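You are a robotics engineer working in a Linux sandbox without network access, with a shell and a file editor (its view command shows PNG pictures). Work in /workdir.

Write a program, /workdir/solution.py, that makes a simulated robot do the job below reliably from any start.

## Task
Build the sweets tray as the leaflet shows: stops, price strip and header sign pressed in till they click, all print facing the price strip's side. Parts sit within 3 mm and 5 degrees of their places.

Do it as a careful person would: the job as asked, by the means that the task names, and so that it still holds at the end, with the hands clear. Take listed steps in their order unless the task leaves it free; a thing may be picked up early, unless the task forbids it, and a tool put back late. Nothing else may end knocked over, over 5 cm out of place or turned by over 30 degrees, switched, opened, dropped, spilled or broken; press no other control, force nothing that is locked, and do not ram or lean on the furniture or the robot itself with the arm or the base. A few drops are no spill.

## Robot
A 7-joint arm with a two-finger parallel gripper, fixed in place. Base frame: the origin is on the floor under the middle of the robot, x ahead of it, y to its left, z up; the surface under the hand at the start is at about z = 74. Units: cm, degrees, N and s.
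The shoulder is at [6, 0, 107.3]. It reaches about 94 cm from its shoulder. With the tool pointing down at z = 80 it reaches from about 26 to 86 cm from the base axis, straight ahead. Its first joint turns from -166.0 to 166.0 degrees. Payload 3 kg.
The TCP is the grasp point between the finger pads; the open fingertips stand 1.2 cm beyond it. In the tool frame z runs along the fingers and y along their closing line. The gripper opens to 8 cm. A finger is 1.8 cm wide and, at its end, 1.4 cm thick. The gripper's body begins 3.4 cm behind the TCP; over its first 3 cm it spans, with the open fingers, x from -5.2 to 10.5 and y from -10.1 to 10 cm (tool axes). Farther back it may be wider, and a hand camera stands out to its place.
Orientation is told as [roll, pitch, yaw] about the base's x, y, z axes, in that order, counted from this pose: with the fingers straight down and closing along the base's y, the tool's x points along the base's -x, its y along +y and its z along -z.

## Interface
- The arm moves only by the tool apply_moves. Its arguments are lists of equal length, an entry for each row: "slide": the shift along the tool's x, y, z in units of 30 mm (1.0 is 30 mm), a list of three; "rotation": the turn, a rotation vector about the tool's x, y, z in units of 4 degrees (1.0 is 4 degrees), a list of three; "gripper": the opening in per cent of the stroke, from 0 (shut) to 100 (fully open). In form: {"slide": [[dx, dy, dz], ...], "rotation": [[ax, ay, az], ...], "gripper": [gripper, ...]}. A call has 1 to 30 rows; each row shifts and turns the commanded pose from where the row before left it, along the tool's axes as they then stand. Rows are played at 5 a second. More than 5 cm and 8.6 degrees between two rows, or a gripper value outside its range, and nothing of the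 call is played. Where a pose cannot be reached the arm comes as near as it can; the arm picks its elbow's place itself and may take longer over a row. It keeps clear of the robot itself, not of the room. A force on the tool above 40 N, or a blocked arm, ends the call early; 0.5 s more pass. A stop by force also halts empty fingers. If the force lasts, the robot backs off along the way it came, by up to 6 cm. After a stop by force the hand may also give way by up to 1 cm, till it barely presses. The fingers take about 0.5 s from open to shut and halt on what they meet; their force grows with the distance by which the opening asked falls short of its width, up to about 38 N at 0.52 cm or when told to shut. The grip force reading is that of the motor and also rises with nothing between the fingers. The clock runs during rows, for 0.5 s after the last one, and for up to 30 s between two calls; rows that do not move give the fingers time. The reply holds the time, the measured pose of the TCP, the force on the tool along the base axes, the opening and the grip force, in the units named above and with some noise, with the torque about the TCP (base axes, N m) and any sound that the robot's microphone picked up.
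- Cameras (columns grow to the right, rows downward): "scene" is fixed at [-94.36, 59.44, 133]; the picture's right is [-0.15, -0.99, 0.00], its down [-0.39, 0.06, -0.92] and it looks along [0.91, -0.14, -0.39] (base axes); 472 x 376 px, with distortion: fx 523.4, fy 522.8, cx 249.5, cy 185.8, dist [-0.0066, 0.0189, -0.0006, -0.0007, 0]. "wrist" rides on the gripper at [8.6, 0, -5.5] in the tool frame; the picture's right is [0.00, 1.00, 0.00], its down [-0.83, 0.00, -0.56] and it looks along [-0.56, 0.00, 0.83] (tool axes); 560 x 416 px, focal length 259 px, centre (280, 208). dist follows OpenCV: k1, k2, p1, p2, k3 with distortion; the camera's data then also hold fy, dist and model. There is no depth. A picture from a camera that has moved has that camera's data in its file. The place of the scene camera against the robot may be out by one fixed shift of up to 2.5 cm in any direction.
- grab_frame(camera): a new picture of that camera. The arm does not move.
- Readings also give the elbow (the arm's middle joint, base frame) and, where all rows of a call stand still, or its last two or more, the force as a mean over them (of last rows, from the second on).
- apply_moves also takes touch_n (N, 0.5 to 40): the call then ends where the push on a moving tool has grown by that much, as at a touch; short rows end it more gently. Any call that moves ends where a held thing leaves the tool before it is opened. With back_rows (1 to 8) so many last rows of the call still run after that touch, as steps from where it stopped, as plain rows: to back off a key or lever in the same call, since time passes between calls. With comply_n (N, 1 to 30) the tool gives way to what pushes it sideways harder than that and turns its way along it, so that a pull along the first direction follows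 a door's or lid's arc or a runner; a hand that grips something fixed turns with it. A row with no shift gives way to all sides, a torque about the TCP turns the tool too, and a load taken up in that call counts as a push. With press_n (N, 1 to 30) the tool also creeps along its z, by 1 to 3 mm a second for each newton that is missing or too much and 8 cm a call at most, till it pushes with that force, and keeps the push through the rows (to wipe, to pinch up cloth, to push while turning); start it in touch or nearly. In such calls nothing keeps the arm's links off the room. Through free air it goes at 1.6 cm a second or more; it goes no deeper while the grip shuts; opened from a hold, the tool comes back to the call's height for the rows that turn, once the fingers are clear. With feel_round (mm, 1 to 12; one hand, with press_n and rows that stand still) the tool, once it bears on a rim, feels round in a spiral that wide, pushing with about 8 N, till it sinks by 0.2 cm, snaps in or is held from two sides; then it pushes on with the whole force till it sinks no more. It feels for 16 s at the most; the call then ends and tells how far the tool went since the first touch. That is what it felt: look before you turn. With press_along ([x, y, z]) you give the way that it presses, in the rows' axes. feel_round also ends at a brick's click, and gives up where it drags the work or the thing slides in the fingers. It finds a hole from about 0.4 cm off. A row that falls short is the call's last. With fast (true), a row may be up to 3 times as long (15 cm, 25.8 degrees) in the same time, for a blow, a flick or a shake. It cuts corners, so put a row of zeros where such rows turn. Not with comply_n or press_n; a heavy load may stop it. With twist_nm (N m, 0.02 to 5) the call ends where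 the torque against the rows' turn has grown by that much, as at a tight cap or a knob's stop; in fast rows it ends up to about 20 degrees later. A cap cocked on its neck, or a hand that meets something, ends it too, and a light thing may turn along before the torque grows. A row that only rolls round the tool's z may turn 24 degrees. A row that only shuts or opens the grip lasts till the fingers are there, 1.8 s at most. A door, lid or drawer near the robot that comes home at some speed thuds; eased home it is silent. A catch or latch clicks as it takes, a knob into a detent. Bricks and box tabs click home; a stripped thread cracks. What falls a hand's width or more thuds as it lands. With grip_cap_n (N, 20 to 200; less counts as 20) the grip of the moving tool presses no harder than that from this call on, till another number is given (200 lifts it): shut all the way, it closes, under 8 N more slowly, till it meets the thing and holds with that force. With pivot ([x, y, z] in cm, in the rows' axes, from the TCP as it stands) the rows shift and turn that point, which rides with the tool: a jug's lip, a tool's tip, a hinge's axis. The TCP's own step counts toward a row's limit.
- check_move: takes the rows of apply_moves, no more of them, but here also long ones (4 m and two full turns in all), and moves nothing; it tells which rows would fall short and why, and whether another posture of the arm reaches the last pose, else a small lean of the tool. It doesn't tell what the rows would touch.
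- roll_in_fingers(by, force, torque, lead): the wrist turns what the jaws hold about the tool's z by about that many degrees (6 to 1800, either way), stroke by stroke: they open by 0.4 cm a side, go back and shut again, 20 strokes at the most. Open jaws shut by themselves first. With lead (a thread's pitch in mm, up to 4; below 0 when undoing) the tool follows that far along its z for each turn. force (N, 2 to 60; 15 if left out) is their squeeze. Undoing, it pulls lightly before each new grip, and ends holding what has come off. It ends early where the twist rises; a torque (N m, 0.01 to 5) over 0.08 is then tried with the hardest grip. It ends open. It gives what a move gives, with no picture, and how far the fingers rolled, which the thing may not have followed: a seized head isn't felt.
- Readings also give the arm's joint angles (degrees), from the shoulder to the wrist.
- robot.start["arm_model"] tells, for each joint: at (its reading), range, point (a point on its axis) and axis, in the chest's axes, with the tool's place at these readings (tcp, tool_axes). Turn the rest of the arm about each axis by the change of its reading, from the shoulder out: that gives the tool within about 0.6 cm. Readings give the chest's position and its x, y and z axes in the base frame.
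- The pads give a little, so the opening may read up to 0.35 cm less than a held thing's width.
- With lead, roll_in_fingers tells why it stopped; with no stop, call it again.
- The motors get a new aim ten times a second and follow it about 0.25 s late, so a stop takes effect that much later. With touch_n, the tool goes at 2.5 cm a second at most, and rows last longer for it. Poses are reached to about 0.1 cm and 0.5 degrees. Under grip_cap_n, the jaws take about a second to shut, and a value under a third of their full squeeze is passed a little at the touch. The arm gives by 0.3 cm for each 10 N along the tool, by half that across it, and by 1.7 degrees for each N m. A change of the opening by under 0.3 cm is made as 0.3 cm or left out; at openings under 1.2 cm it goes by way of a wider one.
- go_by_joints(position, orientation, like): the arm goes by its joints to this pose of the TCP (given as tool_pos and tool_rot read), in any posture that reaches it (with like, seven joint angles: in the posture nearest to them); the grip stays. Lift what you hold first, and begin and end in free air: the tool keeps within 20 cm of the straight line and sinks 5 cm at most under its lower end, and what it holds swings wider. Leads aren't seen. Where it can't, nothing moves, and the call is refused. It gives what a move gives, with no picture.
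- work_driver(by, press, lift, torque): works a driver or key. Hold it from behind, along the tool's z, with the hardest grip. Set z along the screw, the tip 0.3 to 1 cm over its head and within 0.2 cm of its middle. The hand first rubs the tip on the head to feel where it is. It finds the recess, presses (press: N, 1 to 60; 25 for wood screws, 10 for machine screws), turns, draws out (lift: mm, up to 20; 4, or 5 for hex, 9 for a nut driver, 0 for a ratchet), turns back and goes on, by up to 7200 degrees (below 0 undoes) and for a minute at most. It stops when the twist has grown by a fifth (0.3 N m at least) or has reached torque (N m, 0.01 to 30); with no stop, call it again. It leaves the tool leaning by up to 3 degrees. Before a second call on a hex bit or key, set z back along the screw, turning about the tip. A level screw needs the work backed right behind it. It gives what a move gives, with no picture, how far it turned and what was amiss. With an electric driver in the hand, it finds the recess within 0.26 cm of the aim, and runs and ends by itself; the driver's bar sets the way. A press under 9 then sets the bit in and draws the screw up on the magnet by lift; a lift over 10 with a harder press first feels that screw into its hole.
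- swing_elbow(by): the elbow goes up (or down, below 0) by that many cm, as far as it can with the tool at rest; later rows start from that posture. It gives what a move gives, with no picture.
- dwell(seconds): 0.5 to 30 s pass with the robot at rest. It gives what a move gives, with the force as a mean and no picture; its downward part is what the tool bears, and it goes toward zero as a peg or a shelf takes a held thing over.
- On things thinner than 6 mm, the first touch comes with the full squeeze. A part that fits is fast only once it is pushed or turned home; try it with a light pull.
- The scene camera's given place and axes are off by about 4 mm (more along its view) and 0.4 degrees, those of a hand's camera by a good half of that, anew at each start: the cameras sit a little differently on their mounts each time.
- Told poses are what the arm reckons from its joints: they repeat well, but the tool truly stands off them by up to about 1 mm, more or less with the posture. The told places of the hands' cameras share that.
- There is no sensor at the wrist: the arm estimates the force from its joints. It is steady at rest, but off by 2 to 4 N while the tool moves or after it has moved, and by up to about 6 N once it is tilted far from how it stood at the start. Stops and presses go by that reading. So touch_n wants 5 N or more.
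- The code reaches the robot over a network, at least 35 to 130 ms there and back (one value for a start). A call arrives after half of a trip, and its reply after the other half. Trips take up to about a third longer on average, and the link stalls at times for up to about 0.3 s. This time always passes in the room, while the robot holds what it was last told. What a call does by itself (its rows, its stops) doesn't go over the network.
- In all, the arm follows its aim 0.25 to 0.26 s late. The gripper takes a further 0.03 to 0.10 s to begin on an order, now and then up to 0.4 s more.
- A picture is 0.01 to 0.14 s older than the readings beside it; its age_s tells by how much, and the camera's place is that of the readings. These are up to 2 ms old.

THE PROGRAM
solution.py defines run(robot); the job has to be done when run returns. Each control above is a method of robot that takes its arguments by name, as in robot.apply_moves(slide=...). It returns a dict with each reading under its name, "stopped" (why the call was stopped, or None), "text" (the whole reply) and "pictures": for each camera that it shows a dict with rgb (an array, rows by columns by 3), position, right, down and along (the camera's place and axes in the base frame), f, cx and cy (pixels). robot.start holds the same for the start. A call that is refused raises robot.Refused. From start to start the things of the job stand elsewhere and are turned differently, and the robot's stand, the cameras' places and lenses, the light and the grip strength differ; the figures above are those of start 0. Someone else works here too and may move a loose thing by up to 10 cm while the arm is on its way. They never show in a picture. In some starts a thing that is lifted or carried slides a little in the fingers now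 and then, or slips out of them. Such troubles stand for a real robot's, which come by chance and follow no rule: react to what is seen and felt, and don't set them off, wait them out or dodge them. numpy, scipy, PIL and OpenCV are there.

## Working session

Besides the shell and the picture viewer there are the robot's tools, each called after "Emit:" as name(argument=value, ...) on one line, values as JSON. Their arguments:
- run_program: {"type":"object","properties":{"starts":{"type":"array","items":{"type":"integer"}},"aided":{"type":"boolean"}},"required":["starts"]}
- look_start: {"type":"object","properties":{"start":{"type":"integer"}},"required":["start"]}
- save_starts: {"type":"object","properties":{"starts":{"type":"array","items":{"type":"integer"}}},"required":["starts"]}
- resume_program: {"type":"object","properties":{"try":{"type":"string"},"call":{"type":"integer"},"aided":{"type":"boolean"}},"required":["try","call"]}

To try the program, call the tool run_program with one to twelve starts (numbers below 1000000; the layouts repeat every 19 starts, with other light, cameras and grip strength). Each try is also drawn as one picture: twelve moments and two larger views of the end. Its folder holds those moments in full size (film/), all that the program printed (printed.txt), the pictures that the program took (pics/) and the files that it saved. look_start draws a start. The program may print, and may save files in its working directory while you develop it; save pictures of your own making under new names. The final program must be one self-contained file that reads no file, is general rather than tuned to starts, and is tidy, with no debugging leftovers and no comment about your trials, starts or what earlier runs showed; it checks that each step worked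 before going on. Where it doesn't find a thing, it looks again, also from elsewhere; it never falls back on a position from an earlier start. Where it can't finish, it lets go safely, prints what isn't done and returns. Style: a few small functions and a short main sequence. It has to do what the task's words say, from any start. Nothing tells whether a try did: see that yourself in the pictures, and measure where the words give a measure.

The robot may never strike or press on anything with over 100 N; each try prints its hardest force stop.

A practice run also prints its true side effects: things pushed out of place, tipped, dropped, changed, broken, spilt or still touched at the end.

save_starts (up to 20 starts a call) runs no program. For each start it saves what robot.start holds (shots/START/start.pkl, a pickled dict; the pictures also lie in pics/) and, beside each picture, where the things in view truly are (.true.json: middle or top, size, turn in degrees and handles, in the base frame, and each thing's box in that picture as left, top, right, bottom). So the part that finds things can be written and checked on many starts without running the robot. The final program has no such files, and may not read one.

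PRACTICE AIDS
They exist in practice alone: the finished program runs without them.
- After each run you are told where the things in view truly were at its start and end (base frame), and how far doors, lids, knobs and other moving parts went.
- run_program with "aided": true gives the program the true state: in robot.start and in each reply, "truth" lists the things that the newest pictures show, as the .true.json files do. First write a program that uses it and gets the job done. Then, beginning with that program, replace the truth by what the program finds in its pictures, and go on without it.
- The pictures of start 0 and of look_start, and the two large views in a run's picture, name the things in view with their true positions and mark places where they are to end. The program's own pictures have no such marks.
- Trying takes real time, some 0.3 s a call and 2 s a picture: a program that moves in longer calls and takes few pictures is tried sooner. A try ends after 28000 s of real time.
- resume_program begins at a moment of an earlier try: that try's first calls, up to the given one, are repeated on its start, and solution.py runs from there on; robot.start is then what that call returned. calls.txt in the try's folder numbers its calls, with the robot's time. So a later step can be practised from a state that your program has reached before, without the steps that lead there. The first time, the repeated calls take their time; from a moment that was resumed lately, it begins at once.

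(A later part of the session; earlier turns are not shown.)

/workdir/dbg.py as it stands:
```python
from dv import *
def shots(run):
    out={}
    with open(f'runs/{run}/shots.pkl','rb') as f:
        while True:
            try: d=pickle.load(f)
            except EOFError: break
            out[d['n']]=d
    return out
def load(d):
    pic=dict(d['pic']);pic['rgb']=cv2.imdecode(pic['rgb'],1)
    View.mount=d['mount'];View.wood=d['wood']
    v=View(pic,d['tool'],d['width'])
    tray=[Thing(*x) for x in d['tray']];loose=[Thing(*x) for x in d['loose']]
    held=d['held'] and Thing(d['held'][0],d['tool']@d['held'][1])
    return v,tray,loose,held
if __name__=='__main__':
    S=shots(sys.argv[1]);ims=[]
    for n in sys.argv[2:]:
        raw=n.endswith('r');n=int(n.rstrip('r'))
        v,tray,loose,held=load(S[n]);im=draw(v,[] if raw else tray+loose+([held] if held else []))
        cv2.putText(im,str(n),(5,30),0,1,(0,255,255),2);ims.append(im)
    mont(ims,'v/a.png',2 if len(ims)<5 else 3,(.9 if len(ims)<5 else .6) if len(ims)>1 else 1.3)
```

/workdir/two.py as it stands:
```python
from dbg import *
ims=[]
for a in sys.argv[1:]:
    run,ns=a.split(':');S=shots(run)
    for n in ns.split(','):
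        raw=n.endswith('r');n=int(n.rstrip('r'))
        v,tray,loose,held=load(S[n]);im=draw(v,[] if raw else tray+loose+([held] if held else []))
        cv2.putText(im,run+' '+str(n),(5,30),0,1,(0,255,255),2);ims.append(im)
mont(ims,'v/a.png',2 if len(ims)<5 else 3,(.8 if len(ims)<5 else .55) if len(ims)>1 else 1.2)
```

Emit:
run_program(starts=[1934,4001,4003,4004,4005,4008,4009,4010], aided=true)

```text
start 1934: the program ran to its end; ended at 1504 s after 835 calls; force stops 0; side effects: none; picture: runs/032_start1934/film.png
truly, at the start (base frame, cm): display tray base middle [70.2, -12.9, 75.5], turned 180.0 degrees; narrow notched rail middle [52.7, -4.3, 74.8], turned -90.0 degrees; wide notched rail middle [45.1, -8.2, 74.8], turned -85.0 degrees; lane divider middle [75.8, 9.4, 77.1], turned -12.0 degrees; lane divider middle [57.4, 18.5, 77.1], turned 20.0 degrees; lane divider middle [87.3, 29.9, 77.1], turned 170.0 degrees; lane divider middle [76.7, 25.1, 77.1], turned 126.0 degrees; spring pusher middle [61.4, -29.1, 76.9], turned 96.0 degrees; price tag middle [56.0, -51.6, 75.8], turned 114.0 degrees; spring pusher middle [59.5, -36.9, 76.9], turned 82.0 degrees; price tag middle [45.7, -29.3, 75.8], turned -105.0 degrees; spring pusher middle [68.6, -47.8, 76.9], turned 93.0 degrees; price tag middle [55.1, -45.1, 75.8], turned 115.0 degrees; front stop middle [68.0, 16.3, 74.5], turned 176.0 degrees; front stop middle [63.7, 30.1, 74.5], turned -132.0 degrees; front stop middle [66.1, 4.7, 74.5], turned 157.0 degrees
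truly, at the end (base frame, cm): display tray base middle [70.2, -12.9, 75.5], turned 180.0 degrees; narrow notched rail middle [70.2, -18.8, 76.6], turned 0.0 degrees; wide notched rail middle [70.3, -6.7, 76.6], turned -180.0 degrees; lane divider middle [54.5, -33.8, 77.1], turned 180.0 degrees; lane divider middle [54.3, 18.6, 74.6], turned 9.0 degrees; lane divider middle [87.3, 29.9, 77.1], turned 170.0 degrees; lane divider middle [80.8, -13.3, 78.9], turned 180.0 degrees; spring pusher middle [70.3, -13.3, 78.7], turned 180.0 degrees; price tag middle [56.0, -51.6, 75.8], turned 114.0 degrees; spring pusher middle [63.3, -13.3, 78.7], turned 180.0 degrees; price tag middle [45.7, -29.3, 75.8], turned -105.0 degrees; spring pusher middle [77.2, -13.3, 78.7], turned 180.0 degrees; price tag middle [55.1, -45.1, 75.8], turned 115.0 degrees; front stop middle [68.0, 16.3, 74.5], turned 176.0 degrees; front stop middle [63.7, 30.1, 74.5], turned -132.0 degrees; front stop middle [66.1, 4.7, 74.5], turned 157.0 degrees

start 4001: the program ran to its end; ended at 1774 s after 931 calls; force stops 0; side effects: none; picture: runs/032_start4001/film.png
truly, at the start (base frame, cm): display tray base middle [54.3, 47.3, 75.5], turned -45.0 degrees; narrow notched rail middle [43.7, 36.6, 74.8], turned -45.0 degrees; wide notched rail middle [44.3, 28.8, 74.8], turned -47.0 degrees; lane divider middle [32.0, 57.1, 77.1], turned -51.0 degrees; lane divider middle [19.5, 60.4, 77.1], turned -14.0 degrees; lane divider middle [30.3, 69.5, 77.1], turned -37.0 degrees; lane divider middle [30.4, 79.3, 77.1], turned 152.0 degrees; spring pusher middle [63.1, 29.5, 76.9], turned -43.0 degrees; price tag middle [64.6, 11.6, 75.8], turned -42.0 degrees; spring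 pusher middle [74.2, 26.9, 76.9], turned 144.0 degrees; price tag middle [91.6, 23.8, 75.8], turned -103.0 degrees; spring pusher middle [74.5, 16.5, 76.9], turned -48.0 degrees; price tag middle [82.6, 8.7, 75.8], turned 48.0 degrees; front stop middle [46.4, 69.5, 74.5], turned 154.0 degrees; front stop middle [40.9, 75.3, 74.5], turned 95.0 degrees; front stop middle [32.4, 48.5, 74.5], turned -153.0 degrees
truly, at the end (base frame, cm): display tray base middle [54.3, 47.3, 75.5], turned -45.0 degrees; narrow notched rail middle [58.5, 51.4, 76.6], turned -45.0 degrees; wide notched rail middle [50.0, 42.9, 76.6], turned -45.0 degrees; lane divider middle [57.1, 45.1, 78.9], turned 135.0 degrees; lane divider middle [47.1, 55.0, 78.9], turned 135.0 degrees; lane divider middle [52.1, 50.0, 78.9], turned 135.0 degrees; lane divider middle [62.1, 40.1, 78.9], turned -45.0 degrees; spring pusher middle [59.6, 42.6, 78.7], turned -45.0 degrees; price tag middle [42.6, 45.4, 78.4], turned -45.0 degrees; spring pusher middle [49.6, 52.5, 78.7], turned -45.0 degrees; price tag middle [47.6, 40.5, 78.4], turned -45.0 degrees; spring pusher middle [54.7, 47.5, 78.7], turned -45.0 degrees; price tag middle [52.5, 35.6, 78.4], turned -45.0 degrees; front stop middle [49.3, 42.2, 78.6], turned 135.0 degrees; front stop middle [54.3, 37.3, 78.6], turned -45.0 degrees; front stop middle [44.3, 47.1, 78.6], turned -45.0 degrees

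start 4003: the program ran to its end; ended at 1980 s after 1047 calls; force stops 0; side effects: none; picture: runs/032_start4003/film.png
truly, at the start (base frame, cm): display tray base middle [54.3, 40.2, 75.5], turned -45.0 degrees; narrow notched rail middle [40.4, 54.6, 74.8], turned -142.0 degrees; wide notched rail middle [45.7, 22.8, 74.8], turned -31.0 degrees; lane divider middle [24.9, 48.6, 77.1], turned 128.0 degrees; lane divider middle [35.3, 58.9, 77.1], turned -50.0 degrees; lane divider middle [30.3, 65.7, 77.1], turned -11.0 degrees; lane divider middle [25.5, 77.0, 77.1], turned 145.0 degrees; spring pusher middle [88.6, 30.6, 76.9], turned 124.0 degrees; price tag middle [57.1, 7.1, 75.8], turned -67.0 degrees; spring pusher middle [74.7, 6.3, 76.9], turned 155.0 degrees; price tag middle [83.4, 13.3, 75.8], turned -178.0 degrees; spring pusher middle [66.9, 19.9, 76.9], turned -130.0 degrees; price tag middle [65.4, 10.4, 75.8], turned 168.0 degrees; front stop middle [12.9, 68.3, 74.5], turned 171.0 degrees; front stop middle [19.5, 60.8, 74.5], turned 61.0 degrees; front stop middle [43.2, 68.2, 74.5], turned -90.0 degrees
truly, at the end (base frame, cm): display tray base middle [54.3, 40.2, 75.5], turned -45.0 degrees; narrow notched rail middle [58.5, 44.4, 76.6], turned 135.0 degrees; wide notched rail middle [49.9, 35.9, 76.6], turned -45.0 degrees; lane divider middle [62.0, 33.1, 78.9], turned 135.0 degrees; lane divider middle [57.0, 38.0, 78.9], turned 135.0 degrees; lane divider middle [47.1, 47.9, 78.9], turned -45.0 degrees; lane divider middle [52.2, 43.0, 78.9], turned -45.0 degrees; spring pusher middle [59.6, 35.6, 78.7], turned -45.0 degrees; price tag middle [42.6, 38.4, 78.4], turned -45.0 degrees; spring pusher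 middle [49.6, 45.4, 78.7], turned -45.0 degrees; price tag middle [47.6, 33.4, 78.4], turned -45.0 degrees; spring pusher middle [54.6, 40.5, 78.7], turned -45.0 degrees; price tag middle [52.5, 28.5, 78.4], turned -45.0 degrees; front stop middle [54.2, 30.2, 78.6], turned -45.0 degrees; front stop middle [44.3, 40.1, 78.6], turned 135.0 degrees; front stop middle [49.2, 35.2, 78.6], turned -45.0 degrees

start 4004: the program ran to its end; ended at 1982 s after 1008 calls; force stops 0; side effects: none; picture: runs/032_start4004/film.png
truly, at the start (base frame, cm): display tray base middle [47.2, 40.2, 75.5], turned -45.0 degrees; narrow notched rail middle [36.8, 29.5, 74.8], turned -44.0 degrees; wide notched rail middle [32.7, 24.5, 74.8], turned -41.0 degrees; lane divider middle [30.9, 52.7, 77.1], turned 129.0 degrees; lane divider middle [38.1, 63.1, 77.1], turned 42.0 degrees; lane divider middle [26.6, 60.2, 77.1], turned 122.0 degrees; lane divider middle [9.3, 71.9, 77.1], turned -10.0 degrees; spring pusher middle [49.1, 13.6, 76.9], turned -28.0 degrees; price tag middle [62.5, 28.5, 75.8], turned 18.0 degrees; spring pusher middle [62.6, 14.5, 76.9], turned 139.0 degrees; price tag middle [59.9, 2.1, 75.8], turned -17.0 degrees; spring pusher middle [75.5, 5.1, 76.9], turned 27.0 degrees; price tag middle [62.3, -4.8, 75.8], turned -149.0 degrees; front stop middle [28.1, 83.0, 74.5], turned 69.0 degrees; front stop middle [21.8, 68.0, 74.5], turned -10.0 degrees; front stop middle [19.0, 47.0, 74.5], turned 154.0 degrees
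truly, at the end (base frame, cm): display tray base middle [47.2, 40.2, 75.5], turned -45.0 degrees; narrow notched rail middle [51.4, 44.4, 76.6], turned 135.0 degrees; wide notched rail middle [42.9, 35.9, 76.6], turned -45.0 degrees; lane divider middle [54.9, 33.0, 78.9], turned 135.0 degrees; lane divider middle [45.0, 42.9, 78.9], turned -45.0 degrees; lane divider middle [50.0, 38.1, 78.9], turned 135.0 degrees; lane divider middle [40.1, 47.9, 78.9], turned -45.0 degrees; spring pusher middle [52.5, 35.6, 78.7], turned -45.0 degrees; price tag middle [35.5, 38.4, 78.4], turned -45.0 degrees; spring pusher middle [42.6, 45.4, 78.7], turned -45.0 degrees; price tag middle [40.4, 33.4, 78.4], turned -45.0 degrees; spring pusher middle [47.5, 40.5, 78.7], turned -45.0 degrees; price tag middle [45.4, 28.5, 78.4], turned -45.0 degrees; front stop middle [47.1, 30.2, 78.6], turned -45.0 degrees; front stop middle [42.2, 35.2, 78.6], turned 135.0 degrees; front stop middle [37.2, 40.1, 78.6], turned -45.0 degrees

start 4005: the program ran to its end; ended at 1084 s after 541 calls; force stops 0; side effects: none; picture: runs/032_start4005/film.png
truly, at the start (base frame, cm): display tray base middle [70.2, -12.9, 75.5], turned 180.0 degrees; narrow notched rail middle [52.7, -4.3, 74.8], turned -90.0 degrees; wide notched rail middle [45.1, -8.2, 74.8], turned -85.0 degrees; lane divider middle [75.8, 9.4, 77.1], turned -12.0 degrees; lane divider middle [57.4, 18.5, 77.1], turned 20.0 degrees; lane divider middle [87.3, 29.9, 77.1], turned 170.0 degrees; lane divider middle [76.7, 25.1, 77.1], turned 126.0 degrees; spring pusher middle [61.4, -29.1, 76.9], turned 96.0 degrees; price tag middle [56.0, -51.6, 75.8], turned 114.0 degrees; spring pusher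 middle [59.5, -36.9, 76.9], turned 82.0 degrees; price tag middle [45.7, -29.3, 75.8], turned -105.0 degrees; spring pusher middle [68.6, -47.8, 76.9], turned 93.0 degrees; price tag middle [55.1, -45.1, 75.8], turned 115.0 degrees; front stop middle [68.0, 16.3, 74.5], turned 176.0 degrees; front stop middle [63.7, 30.1, 74.5], turned -132.0 degrees; front stop middle [66.1, 4.7, 74.5], turned 157.0 degrees
truly, at the end (base frame, cm): display tray base middle [70.7, -12.9, 75.5], turned 179.0 degrees; narrow notched rail middle [70.6, -18.8, 76.6], turned -1.0 degrees; wide notched rail middle [70.8, -5.6, 77.2], turned 179.0 degrees; lane divider middle [81.1, -13.0, 79.6], turned 179.0 degrees; lane divider middle [67.5, -12.8, 79.5], turned 0.0 degrees; lane divider middle [60.2, -12.9, 79.5], turned -1.0 degrees; lane divider middle [62.4, -41.9, 77.1], turned 13.0 degrees; spring pusher middle [63.7, -13.2, 79.3], turned 179.0 degrees; price tag middle [56.0, -51.6, 75.8], turned 114.0 degrees; spring pusher middle [77.7, -13.3, 79.3], turned 179.0 degrees; price tag middle [45.7, -29.3, 75.8], turned -105.0 degrees; spring pusher middle [70.7, -13.0, 79.3], turned 179.0 degrees; price tag middle [55.1, -45.1, 75.8], turned 115.0 degrees; front stop middle [68.0, 16.3, 74.5], turned 176.0 degrees; front stop middle [65.2, -36.7, 74.5], turned 18.0 degrees; front stop middle [66.1, 4.7, 74.5], turned 157.0 degrees

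start 4008: the program ran to its end; ended at 1809 s after 952 calls; force stops 0; side effects: none; picture: runs/032_start4008/film.png
truly, at the start (base frame, cm): display tray base middle [40.2, 40.2, 75.5], turned -45.0 degrees; narrow notched rail middle [33.0, 25.4, 74.8], turned -41.0 degrees; wide notched rail middle [25.0, 23.6, 74.8], turned -45.0 degrees; lane divider middle [34.0, 61.9, 77.1], turned -43.0 degrees; lane divider middle [28.9, 74.1, 77.1], turned 48.0 degrees; lane divider middle [14.0, 60.7, 77.1], turned -41.0 degrees; lane divider middle [4.4, 69.2, 77.1], turned -112.0 degrees; spring pusher middle [52.6, 15.1, 76.9], turned 160.0 degrees; price tag middle [71.6, 21.3, 75.8], turned 162.0 degrees; spring pusher middle [70.3, 35.6, 76.9], turned -155.0 degrees; price tag middle [43.6, 10.7, 75.8], turned 122.0 degrees; spring pusher middle [63.5, 3.0, 76.9], turned 12.0 degrees; price tag middle [39.2, 7.4, 75.8], turned 125.0 degrees; front stop middle [15.4, 71.2, 74.5], turned 99.0 degrees; front stop middle [26.6, 67.6, 74.5], turned -143.0 degrees; front stop middle [9.6, 39.7, 74.5], turned -4.0 degrees
truly, at the end (base frame, cm): display tray base middle [40.2, 40.2, 75.5], turned -45.0 degrees; narrow notched rail middle [44.4, 44.4, 76.6], turned 135.0 degrees; wide notched rail middle [35.9, 35.8, 76.6], turned -45.0 degrees; lane divider middle [43.0, 38.0, 78.9], turned 135.0 degrees; lane divider middle [33.1, 47.9, 78.9], turned 135.0 degrees; lane divider middle [48.0, 33.0, 78.9], turned 135.0 degrees; lane divider middle [38.0, 42.9, 78.9], turned 135.0 degrees; spring pusher middle [45.5, 35.5, 78.7], turned -45.0 degrees; price tag middle [28.4, 38.4, 78.4], turned -45.0 degrees; spring pusher middle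 [40.5, 40.4, 78.7], turned -45.0 degrees; price tag middle [33.4, 33.4, 78.4], turned -45.0 degrees; spring pusher middle [35.5, 45.4, 78.7], turned -45.0 degrees; price tag middle [38.4, 28.4, 78.4], turned -45.0 degrees; front stop middle [30.2, 40.0, 78.6], turned -45.0 degrees; front stop middle [35.2, 35.1, 78.6], turned 135.0 degrees; front stop middle [40.1, 30.2, 78.6], turned -45.0 degrees

start 4009: the program ran to its end; ended at 3542 s after 2218 calls; force stops 0; side effects: none; picture: runs/032_start4009/film.png
truly, at the start (base frame, cm): display tray base middle [41.5, 49.9, 75.5], turned 135.0 degrees; narrow notched rail middle [28.2, 37.3, 74.8], turned -41.0 degrees; wide notched rail middle [22.8, 33.6, 74.8], turned 131.0 degrees; lane divider middle [26.6, 60.2, 77.1], turned -39.0 degrees; lane divider middle [29.1, 71.4, 77.1], turned -38.0 degrees; lane divider middle [14.0, 62.2, 77.1], turned 126.0 degrees; lane divider middle [21.8, 75.4, 77.1], turned 111.0 degrees; spring pusher middle [46.7, 18.9, 76.9], turned -137.0 degrees; price tag middle [60.3, 12.3, 75.8], turned -18.0 degrees; spring pusher middle [55.8, 25.8, 76.9], turned 138.0 degrees; price tag middle [38.1, 16.4, 75.8], turned 70.0 degrees; spring pusher middle [70.1, 24.6, 76.9], turned -54.0 degrees; price tag middle [35.2, 22.0, 75.8], turned -164.0 degrees; front stop middle [11.3, 78.8, 74.5], turned -134.0 degrees; front stop middle [14.9, 51.0, 74.5], turned -176.0 degrees; front stop middle [8.4, 66.1, 74.5], turned 57.0 degrees
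truly, at the end (base frame, cm): display tray base middle [41.5, 49.9, 75.5], turned 135.0 degrees; narrow notched rail middle [37.4, 45.7, 76.6], turned 135.0 degrees; wide notched rail middle [45.9, 54.2, 76.6], turned 135.0 degrees; lane divider middle [38.7, 52.0, 78.9], turned -45.0 degrees; lane divider middle [43.8, 47.1, 78.9], turned -45.0 degrees; lane divider middle [10.8, 66.2, 75.2], turned 127.0 degrees; lane divider middle [48.7, 42.2, 78.9], turned -45.0 degrees; spring pusher middle [36.4, 54.5, 78.7], turned 135.0 degrees; price tag middle [60.3, 12.3, 75.8], turned -18.0 degrees; spring pusher middle [41.3, 49.5, 78.7], turned 135.0 degrees; price tag middle [38.1, 16.4, 75.8], turned 70.0 degrees; spring pusher middle [46.2, 44.6, 78.7], turned 135.0 degrees; price tag middle [35.2, 22.0, 75.8], turned -164.0 degrees; front stop middle [11.3, 78.8, 74.5], turned -134.0 degrees; front stop middle [14.9, 51.0, 74.5], turned -176.0 degrees; front stop middle [8.2, 66.2, 74.5], turned 56.0 degrees

start 4010: the program ran to its end; ended at 1740 s after 954 calls; force stops 0; side effects: none; picture: runs/032_start4010/film.png
truly, at the start (base frame, cm): display tray base middle [47.2, 47.3, 75.5], turned -45.0 degrees; narrow notched rail middle [36.6, 36.6, 74.8], turned -45.0 degrees; wide notched rail middle [40.5, 24.1, 74.8], turned -47.0 degrees; lane divider middle [40.7, 71.3, 77.1], turned 34.0 degrees; lane divider middle [6.0, 55.8, 77.1], turned 46.0 degrees; lane divider middle [25.8, 73.2, 77.1], turned -50.0 degrees; lane divider middle [7.8, 77.7, 77.1], turned -16.0 degrees; spring pusher middle [56.2, 27.6, 76.9], turned -56.0 degrees; price tag middle [58.8, 6.6, 75.8], turned -150.0 degrees; spring pusher middle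 [62.8, 19.4, 76.9], turned 103.0 degrees; price tag middle [67.3, 42.8, 75.8], turned -13.0 degrees; spring pusher middle [78.4, 7.2, 76.9], turned 40.0 degrees; price tag middle [78.1, 22.9, 75.8], turned -40.0 degrees; front stop middle [24.0, 55.1, 74.5], turned 70.0 degrees; front stop middle [32.0, 84.1, 74.5], turned 165.0 degrees; front stop middle [35.3, 67.0, 74.5], turned -52.0 degrees
truly, at the end (base frame, cm): display tray base middle [47.2, 47.3, 75.5], turned -45.0 degrees; narrow notched rail middle [51.4, 51.5, 76.6], turned -45.0 degrees; wide notched rail middle [42.9, 42.9, 76.6], turned -45.0 degrees; lane divider middle [54.9, 40.2, 78.9], turned 136.0 degrees; lane divider middle [40.0, 55.0, 78.9], turned 135.0 degrees; lane divider middle [50.0, 45.1, 78.9], turned 135.0 degrees; lane divider middle [45.0, 50.1, 78.9], turned -45.0 degrees; spring pusher middle [52.4, 42.6, 78.7], turned -45.0 degrees; price tag middle [35.5, 45.4, 78.4], turned -45.0 degrees; spring pusher middle [42.5, 52.5, 78.7], turned -45.0 degrees; price tag middle [40.5, 40.5, 78.4], turned -45.0 degrees; spring pusher middle [47.5, 47.6, 78.7], turned -45.0 degrees; price tag middle [45.4, 35.5, 78.4], turned -45.0 degrees; front stop middle [37.3, 47.2, 78.6], turned -45.0 degrees; front stop middle [47.2, 37.3, 78.6], turned 135.0 degrees; front stop middle [42.2, 42.2, 78.6], turned -45.0 degrees
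```

```bash
cd /workdir; for d in runs/032_*; do echo "== ${d#*start}"; grep -hE "TESTDROP|Trying|Stopped|built|no click|feel round|DRAG|PUSH|Traceback|UNTWIST|in recover" $d/printed.txt | grep -v "test drop" | cut -c1-110 | awk 'NR<=14'; done; python mkcases.py 032
```

```text
== 1934
[  167 p23] TESTDROP narrow rail back [ 1.45 -0.29  0.  ] height 3.6999999999999997
Trying again: the divider has slid too far in the fingers.
Trying again: the divider is not where it was.
Trying again: the divider has slid too far in the fingers.
[  631 p87] TESTDROP divider back [ 0.64 -0.87  0.  ] height 7.8
Trying again: the divider is not where it was.
Trying again: the divider has slid too far in the fingers.
Trying again: the divider has slid too far in the fingers.
Trying again: the divider has slid too far in the fingers.
Trying again: the divider is not where it was.
Trying again: the divider has slid too far in the fingers.
Trying again: the divider has slid too far in the fingers.
[ 1462 p203]   feel round [-0.1, 0.4, 0.5] ['stopped in row 4: it sank and bears again, or is held from two si
Trying again: the divider is not where it was.
== 4001
[  363 p53] TESTDROP divider back [-5.69 -2.01  0.  ] height 8.2
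[  610 p81] TESTDROP stop back [-3.18 -1.31  0.  ] height 7.3
[ 1007 p130] TESTDROP strip back [-9.67 -2.49  0.  ] height 3.8
[ 1221 p154] TESTDROP yellow tag back [ 6.64 -1.41  0.  ] height 4.2
The tray is built.
== 4003
[  120 p18] TESTDROP wide rail back [ 3.22 -5.94  0.  ] height 3.8
Trying again: the hand met something on its way to the wide rail.
Trying again: no spot for the wide rail.
[  216 p29] TROUBLE in recover f the above exception, another exception occurred:
Traceback (most recent call last):
  File "solution.py", line 1687, in recover
[  309 p42] DRAG wide rail [ 46.6  28.6  74.8 -45.4  -0.    0.    1. ] [33.21 50.87 77.24 -0.    0.    1.96] [
[  450 p59] TESTDROP pusher back [ 2.18 -0.84  0.  ] height 3.8
Trying again: the pusher is not where it was.
[  739 p97] TESTDROP divider back [-5.01  0.64 -0.  ] height 8.2
Trying again: the fingers missed the divider.
[ 1029 p136] TESTDROP stop back [-5.65  0.99 -0.  ] height 7.6
[ 1384 p177] TESTDROP strip back [-8.04 -3.98 -0.  ] height 3.9
[ 1602 p203] TESTDROP yellow tag back [ 4.6  -1.68  0.  ] height 5.6
== 4004
[  290 p43] TESTDROP divider back [-3.36  2.58 -0.  ] height 3.9
[  433 p64] DRAG divider [ 35.9  55.8  74.7 -30.7  -1.    0.   -0.2] [ 62.15  63.26  76.4   -0.     0.   -90.3
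[  636 p82] DRAG divider [ 27.2  55.8  75.  136.8   1.    0.   -0. ] [ 70.44  56.18  76.82  -0.     0.   178.8
Trying again: the divider is not where it was.
[  960 p119] TESTDROP stop back [-0.75  0.25 -0.  ] height 7.699999999999999
[ 1036 p126] UNTWIST [60.6, 1.8, -8.5, 115.0, 0.3, 63.3, 79.7] []
[ 1278 p153] DRAG stop [28.1 83.1 74.5 69.3 -0.   1.  -0.1] [ 74.22  84.5   76.27  16.     0.24 180.86] [ 0.84
[ 1331 p158] DRAG stop [  28.    82.8   74.5 -111.1    0.    -1.    -0.1] [ 76.12  84.55  77.1   16.    -0.28 
[ 1374 p163] DRAG stop [  28.1   82.7   74.5 -110.1    0.    -1.    -0.1] [ 76.01  84.45  77.11  16.    -0.28 
[ 1429 p168] DRAG stop [  28.4   77.7   74.5 -108.4    0.    -1.    -0.1] [ 73.46  82.3   76.51  16.     0.13 
[ 1709 p200] TESTDROP yellow tag back [ 0.84  0.39 -0.  ] height 6.3
The tray is built.
== 4005
[  122 p18] TESTDROP wide rail back [ 9.98 -0.29  0.  ] height 3.8
[  240 p33] TESTDROP pusher back [ 0.63  0.61 -0.  ] height 3.8
[  661 p85] TESTDROP stop back [ 0.18 -0.45  0.  ] height 7.5
Trying again: the stop is not where it was.
Trying again: the hand met something on its way to the stop.
Trying again: the stop is not where it was.
Trying again: the hand met something on its way to the stop.
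Trying again: the hand met something on its way to the stop.
Trying again: the hand met something on its way to the stop.
Trying again: the hand met something on its way to the stop.
Trying again: the hand met something on its way to the stop.
Trying again: the hand met something on its way to the stop.
Trying again: the hand met something on its way to the stop.
Trying again: the hand met something on its way to the stop.
== 4008
Trying again: the hand met something on its way to the wide rail.
Trying again: the wide rail is not where it was.
[  251 p33] TESTDROP narrow rail back [ 0.13 -0.11 -0.  ] height 3.8
[  366 p48] TESTDROP pusher back [0.25 0.12 0.  ] height 3.9
[  555 p73] TESTDROP divider back [-4.7  -0.68 -0.  ] height 8.1
Trying again: the divider is not where it was.
Trying again: the arm was stopped on its way (stopped in row 8: the held thing left the tool; the commanded po
[ 1214 p146] TESTDROP stop back [ 3.12 -0.11  0.  ] height 7.699999999999999
[ 1661 p198] TESTDROP blue tag back [ 2.85 -0.52  0.  ] height 6.3
The tray is built.
== 4009
Trying again: the wide rail is not where it was.
[  210 p32] TESTDROP narrow rail back [ 4.96  3.44 -0.  ] height 6.4
Trying again: the arm was stopped on its way (stopped in row 5: the held thing left the tool; the commanded po
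[  734 p110] TESTDROP divider back [0.18 0.04 0.  ] height 7.699999999999999
Trying again: the divider is not to be found.
Trying again: the divider is not to be found.
Trying again: the divider is not to be found.
Trying again: the divider is not to be found.
Trying again: the divider is not to be found.
Trying again: the divider is not to be found.
Trying again: the divider is not to be found.
Trying again: the divider is not to be found.
Trying again: the divider is not to be found.
Trying again: the divider is not to be found.
== 4010
[  354 p57] TESTDROP divider back [-6.02  6.4  -0.  ] height 3.8
[  890 p121] TESTDROP stop back [ 3.58 -0.48  0.  ] height 7.699999999999999
Trying again: the fingers are not round the stop.
Trying again: the stop is not where it was.
[ 1082 p147] TESTDROP strip back [-4.42 -1.13 -0.  ] height 7.1
[ 1634 p212] TESTDROP header back [ 6.26 -0.12  0.  ] height 8.1
The tray is built.
138
```

```bash
cd /workdir && grep -vE "travel|^ *$" runs/032_start1934/printed.txt | awk '/MOVE divider/{f=1} f' | cut -c1-210 | head -48
```

```text
[  363 p51] MOVE divider [ 76.6  25.5  77.1 -53.5  -0.    0.    1. ] cost 3.6 grip [0.  0.  4.2] 0.3 lean 0 skew (0, 0) ('divider', -10.5, 0.4, 0)
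[  369 p52]   see divider show 0.41 paint 0.75 edges 0.37 moved 0.12 1.5 False err [ 1.2 -0.1  0. ] tilt 0/0
[  375 p53]   gripped 0.24 0.3 40.5 [-0.3, 1.3, 0.2] [-0.08  0.06 -0.01  0.01 -0.1  -0.24]
[  388 p54]   in hand [ 0.04  0.15 -0.14 -0.14  5.27 -0.  ] [0.41 0.8  0.45 0.19] ('SLID', array([0.57, 0.75, 0.78, 0.46])) w 0.24 err [0.2 0.  0.1] tilt 5/0
[  388 p54]   see base show 0.33 paint 0.89 edges 0.85 moved 0.35 0.2 True err [0.2 0.  0.3] tilt 0/0
[  388 p54] TROUBLE  []
Trying again: the divider has slid too far in the fingers.
[  396 p55]   in hand [ 0.01  0.11 -0.   -0.41 -0.56 -0.2 ] [0.74 0.62 0.73 0.45]  w 0.24 err [0.3 0.  0.1] tilt 1/5
[  401 p55]   set down True [-1.6, 0.9, 0.0] 0.41
[  404 p55]   found divider [ 65.  -36.5  77.1 180.    0.    0.    1. ] None err [ 0.1  0.  -2.4] tilt 0/5
[  404 p56] MOVE divider [ 65.  -36.5  77.1 180.    0.    0.    1. ] cost 3.6 grip [0.  0.  4.2] 0.3 lean 0 skew (0, 0) ('divider', -10.5, 0.4, 0)
[  416 p57]   see header show 0.28 paint 0.98 edges 0.93 moved 0.46 0.3 False 
[  416 p57]   see green tag show 0.38 paint 0.98 edges 0.88 moved 0.46 0.1 False err [-0.3  0.1  0. ] tilt 0/0
[  416 p57]   see blue tag show 0.53 paint 0.78 edges 0.63 moved 0.47 4.9 False err [-0.1  0.2  0. ] tilt 0/0
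[  416 p57]   see divider show 0.71 paint 0.77 edges 0.39 moved 0.26 0.3 True err [0.2 0.3 0. ] tilt 0/0
[  416 p57] LOST divider
[  416 p57] TROUBLE  []
Trying again: the divider is not where it was.
[  440 p61]   see base show 0.42 paint 0.89 edges 0.60 moved 0.46 0.3 False err [-0.2  0.1  0.3] tilt 0/0
[  440 p61]   see yellow tag show 0.55 paint 0.75 edges 0.60 moved 0.35 0.1 False err [0.1 0.1 0. ] tilt 0/0
[  440 p61]   detect divider 19 [2.32 0.88 0.55]
[  440 p61]   found divider [ 64.9 -36.3  77.1  -0.1  -0.    0.    1. ] None err [0.1 0.2 0. ] tilt 0/0
[  440 p61] LOST divider
[  466 p65]   see green tag show 0.46 paint 0.99 edges 0.75 moved 0.38 0.2 False err [ 0.  -0.1  0. ] tilt 0/0
[  466 p65]   detect divider 22 [2.24 0.88 0.42]
[  514 p74]   twist 29.9 [-24.1, 4.8, -29.8, 108.9, 2.7, 66.8, -1.8]
[  514 p75]   see base show 0.27 paint 0.90 edges 0.76 moved 0.37 0.2 False err [0.1 0.2 0.2] tilt 0/0
[  514 p75]   see strip show 0.47 paint 0.84 edges 0.85 moved 0.35 0.1 False 
[  514 p75]   see green tag show 0.36 paint 0.70 edges 0.75 moved 0.31 0.5 False err [0.1 0.2 0. ] tilt 0/0
[  514 p75]   see divider show 0.30 paint 0.86 edges 0.75 moved 0.31 0.1 False err [0.  0.3 0. ] tilt 0/0
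[  514 p75]   detect divider 18 [2.56 0.86 0.74]
[  514 p75]   found divider [  64.9  -36.3   77.1 -179.9   -0.    -0.     1. ] None err [0.1 0.2 0. ] tilt 0/0
[  514 p75] LOST divider
[  550 p79]   see base show 0.29 paint 0.91 edges 0.58 moved 0.36 0.2 False err [-0.2  0.1  0.3] tilt 0/0
[  550 p79]   see stop show 0.26 paint 0.91 edges 0.75 moved 0.34 0.2 False err [-0.3  0.2  0. ] tilt 98/97
[  550 p79]   detect divider 20 [2.26 0.88 0.52]
[  550 p79]   found divider [  64.9  -36.2   77.1 -179.7    0.    -0.     1. ] None err [0.1 0.3 0. ] tilt 0/0
[  550 p79] MOVE divider [ 75.8   9.7  77.1 168.    0.    0.    1. ] cost 3.6 grip [0.  0.  5.3] 0.3 lean 0 skew (0, 0) ('divider', -10.5, 0.4, 0)
[  563 p80]   see divider show 0.34 paint 0.99 edges 0.84 moved 0.31 0.1 False err [-0.3  0.2  0. ] tilt 0/0
[  569 p81]   gripped 0.24 0.3 39.6 [-0.3, 0.7, -0.5] [-0.02 -0.05  0.1  -0.19 -0.3   0.26]
[  576 p82]   in hand [-0.01  0.14 -0.06 -0.09  0.29  0.28] [0.62 0.86 0.63 0.31]  w 0.24 err [-0.1  0.1  0. ] tilt 0/0
[  576 p82]   see strip show 0.31 paint 0.92 edges 0.82 moved 0.48 0.0 False 
[  582 p83]   in hand [-0.05  0.02  1.82 -0.7  -0.63 -0.22] [0.42 0.89 0.41 0.19] ('SLID', array([0.5 , 0.93, 0.44, 0.26])) w 0.24 err [ 0.   0.2 -1.8] tilt 1/0
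[  582 p83] TROUBLE  []
Trying again: the divider has slid too far in the fingers.
[  594 p84]   in hand [-0.07  0.01  0.01  0.07 -0.95 -0.1 ] [0.54 0.88 0.2  0.3 ]  w 0.24 err [ 0.   0.3 -1.8] tilt 1/1
[  599 p84]   set down False [-2.0, 2.0, -0.8] -1.05
[  602 p84]   found divider [ 56.   45.5  77.1 180.    0.    0.    1. ] None err [ 0.   0.2 -4.3] tilt 0/1
```

```bash
cd /workdir && grep -vE "travel|^ *$" runs/032_start1934/printed.txt | head -42 | cut -c1-170; for d in runs/0{19,23,31,32}_*; do echo "${d#runs/} $(grep -h ' mount' $d/printed.txt | cut -d']' -f2-) sees $(awk '$5+$6>1.2{n++; s+=$7} END{printf "%.3f", s/n}' $d/track.txt)"; done
```

```text
[   42 p10]   twist 33.6 [17.5, 5.3, -33.6, 108.6, 3.1, 67.2, -2.2]
[   48 p11]   twist 44.2 [2.6, 6.1, -44.2, 108.8, 4.7, 67.0, -3.3]
[   48 p12]   detect base 7 [2.45 0.98 0.55]
[   48 p12]   found base [ 70.3 -12.5  75.7 180.   -0.    0.    1. ] None err [0.1 0.4 0.2] tilt 0/0
[   48 p12]   detect leaflet 8 [2.19 0.92 0.57]
[   48 p12]   found leaflet [ 96.4   0.4  88.2 -87.6   0.   -0.    1. ] None 
[   48 p12]   detect header 4 [2.47 0.79 0.68]
[   48 p12]   found header [ 81.1 -37.8  79.2 -57.2  -0.    0.    1. ] None 
[   48 p12]   detect strip 7 [2.38 0.87 0.51]
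[   48 p12]   found strip [ 44.7  21.6  74.9 -98.5   0.    0.    1. ] None 
[   48 p12]   detect narrow rail 7 [2.36 0.85 0.52]
[   48 p12]   found narrow rail [ 52.8  -3.9  74.8 -90.7  -0.   -0.    1. ] None err [0.1 0.4 0. ] tilt 0/0
[   48 p12]   detect wide rail 7 [2.46 0.89 0.57]
[   48 p12]   found wide rail [ 45.4  -7.7  74.8 -84.6  -0.    0.    1. ] None err [0.3 0.5 0. ] tilt 0/0
[   48 p12]   detect pusher 10 [2.5  0.85 0.66]
[   48 p12]   found pusher [ 59.7 -36.6  76.9  82.5  -0.   -0.    1. ] None err [0.2 0.3 0. ] tilt 0/0
[   48 p12]   detect pusher 7 [2.5  0.83 0.68]
[   48 p12]   found pusher [ 61.6 -28.7  76.9  96.2  -0.   -0.    1. ] None err [0.2 0.4 0. ] tilt 0/0
[   48 p12]   detect pusher 5 [2.47 0.83 0.65]
[   48 p12]   found pusher [ 68.9 -47.6  76.9  93.2  -0.    0.    1. ] None err [0.3 0.2 0. ] tilt 0/0
[   48 p12]   detect carton 7 [1.71 0.07 0.64]
[   48 p12]   found carton [ 99.5 -60.3  78.9 -98.    0.   -0.    1. ] None 
[   48 p12]   detect stop 24 [2.54 0.88 0.66]
[   48 p12]   found stop [ 66.2   5.1  74.5 156.9  -0.    1.   -0.1] None err [0.1 0.4 0. ] tilt 98/97
[   48 p12]   detect stop 16 [2.45 0.85 0.61]
[   48 p12]   found stop [  63.5   30.5   74.5 -132.1    0.     1.    -0.1] None err [-0.2  0.4  0. ] tilt 98/97
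[   48 p12]   detect stop 8 [2.44 0.88 0.56]
[   48 p12]   found stop [ 68.   16.8  74.5 176.3   0.    1.   -0.1] None err [0.  0.5 0. ] tilt 98/97
[   48 p12]   detect yellow tag 2 [2.42 0.76 0.66]
[   48 p12]   found yellow tag [ 56.3 -51.4  75.8 113.8  -0.   -0.    1. ] None err [0.3 0.2 0. ] tilt 0/0
[   48 p12]   detect green tag 2 [2.29 0.61 0.68]
[   48 p12]   found green tag [  45.8  -28.9   75.8 -106.2   -0.     0.     1. ] None err [0.1 0.4 0. ] tilt 0/0
[   48 p12]   detect blue tag 2 [2.4  0.73 0.67]
[   48 p12]   found blue tag [ 55.4 -44.9  75.8 114.8   0.    0.    1. ] None err [0.3 0.2 0. ] tilt 0/0
[   48 p12]   detect divider 8 [2.52 0.89 0.64]
[   48 p12]   found divider [ 76.2  10.   77.1 166.9  -0.   -0.    1. ] None err [0.4 0.6 0. ] tilt 0/0
[   48 p12]   detect divider 7 [2.52 0.96 0.63]
[   48 p12]   found divider [ 76.8  25.8  77.1 -54.   -0.    0.    1. ] None err [0.1 0.7 0. ] tilt 0/0
[   48 p12]   detect divider 8 [2.42 0.82 0.6 ]
[   48 p12]   found divider [57.5 19.  77.1 21.3  0.   0.   1. ] None err [0.1 0.5 0. ] tilt 0/0
[   48 p12]   detect divider 8 [2.07 0.8  0.44]
[   48 p12]   found divider [ 88.9  30.1  77.1 154.4  -0.   -0.    1. ] None err [1.6 0.2 0. ] tilt 0/0
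019_start19  mount [-0.01  0.22 -0.22] [-0.01  0.24 -0.01] sees 0.066
019_start23  mount [ 0.03 -0.09 -0.1 ] [ 0.14 -0.05  0.07] sees 0.061
019_start25  mount [-0.19 -0.02 -0.07] [ 0.12 -0.07 -0.19] sees 0.059
019_start26  mount [-0.   -0.04  0.32] [ 0.09  0.12 -0.05] sees 0.060
019_start28  mount [0.08 0.16 0.04] [ 0.04 -0.26 -0.08] sees 0.069
019_start29  mount [ 0.19 -0.15  0.37] [-0.12 -0.19  0.02] sees 0.049
019_start31  mount [0.12 0.06 0.4 ] [ 0.1  -0.06 -0.12] sees 0.060
019_start33  mount [-0.07 -0.15 -0.2 ] [ 0.44 -0.14 -0.22] sees 0.063
019_start34  mount [ 0.01 -0.33  0.04] [ 0.11 -0.07 -0.11] sees 0.070
019_start35  mount [-0.16 -0.08 -0.36] [0.35 0.03 0.05] sees 0.044
019_start36  mount [0.17 0.09 0.33] [0.02 0.13 0.14] sees 0.052
019_start37  mount [0.09 0.06 0.17] [-0.13  0.    0.06] sees 0.071
023_start1900  mount [0.06 0.16 0.19] [ 0.11  0.04 -0.05] sees 0.061
023_start1901  mount [-0.23  0.23  0.04] [ 0.2   0.02 -0.16] sees 0.109
023_start1911  mount [ 0.25  0.13 -0.07] [-0.06  0.02 -0.17] sees 0.055
023_start1912  mount [-0.13  0.08 -0.37] [-0.08  0.02 -0.05] sees 0.066
023_start1913  mount [-0.03  0.05 -0.4 ] [0.06 0.33 0.24] sees 0.094
023_start1914  mount [-0.14  0.04  0.12] [ 0.12 -0.1  -0.06] sees 0.054
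023_start1915  mount [ 0.   -0.03  0.35] [-0.1   0.15  0.06] sees 0.074
023_start1916  mount [-0.05  0.16  0.18] [0.1  0.08 0.09] sees 0.060
023_start1917  mount [-0.03 -0.31  0.11] [-0.19 -0.15 -0.16] sees 0.069
023_start1918  mount [0.1  0.01 0.4 ] [-0.11 -0.17  0.03] sees 0.067
023_start1931  mount [-0.09 -0.12 -0.07] [ 0.03  0.02 -0.12] sees 0.051
023_start1934  mount [-0.15 -0.11  0.28] [ 0.12 -0.16 -0.13] sees 0.089
031_start1934  mount [-0.15 -0.14  0.28] [ 0.09 -0.15 -0.15] sees 0.118
031_start4001  mount [ 0.08  0.1  -0.04] [-0.15  0.   -0.08] sees 0.046
031_start4002  mount [ 0.   -0.12  0.03] [ 0.21  0.16 -0.28] sees 0.060
031_start4003  mount [ 0.06 -0.05 -0.2 ] [-0.24 -0.24 -0.08] sees 0.059
031_start4004  mount [0.07 0.12 0.46] [-0.1  -0.12  0.07] sees 0.048
031_start4005  mount [ 0.23 -0.11 -0.01] [-0.16 -0.33  0.4 ] sees 0.039
031_start4006  mount [-0.04 -0.29  0.24] [-0.01 -0.29  0.15] sees 0.048
031_start4007  mount [0.11 0.03 0.2 ] [0.19 0.01 0.2 ] sees 0.044
032_start1934  mount [-0.06 -0.1   0.29] [ 0.09 -0.18 -0.2 ] sees 0.178
032_start4001  mount [ 0.08  0.11 -0.03] [-0.12  0.02 -0.09] sees 0.065
032_start4003  mount [ 0.07 -0.03 -0.19] [-0.19 -0.23 -0.09] sees 0.072
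032_start4004  mount [0.06 0.15 0.46] [-0.07 -0.12  0.08] sees 0.071
032_start4005  mount [ 0.23 -0.13 -0.03] [-0.18 -0.33  0.36] sees 0.060
032_start4008  mount [ 0.04 -0.01 -0.32] [-0.08 -0.28 -0.04] sees 0.043
032_start4009  mount [ 0.12 -0.05 -0.01] [ 0.03  0.14 -0.14] sees 0.040
032_start4010  mount [ 0.05  0.03 -0.43] [ 0.06 -0.3  -0.  ] sees 0.070
```

```bash
cd /workdir && python two.py 032_start1934:13,15,57,83; awk '{b=int($1/20); if($5+$6>1.2){n[b]++; s[b]+=$7}} END{for(i=0;i<12;i++) if(n[i]) printf "%d:%.2f ", i*20, s[i]/n[i]}' runs/032_start1934/track.txt
```

```text
0:0.25 20:0.13 40:0.14 60:0.22 80:0.19 100:0.20 120:0.24 140:0.18 160:0.15 180:0.17 200:0.18 
```

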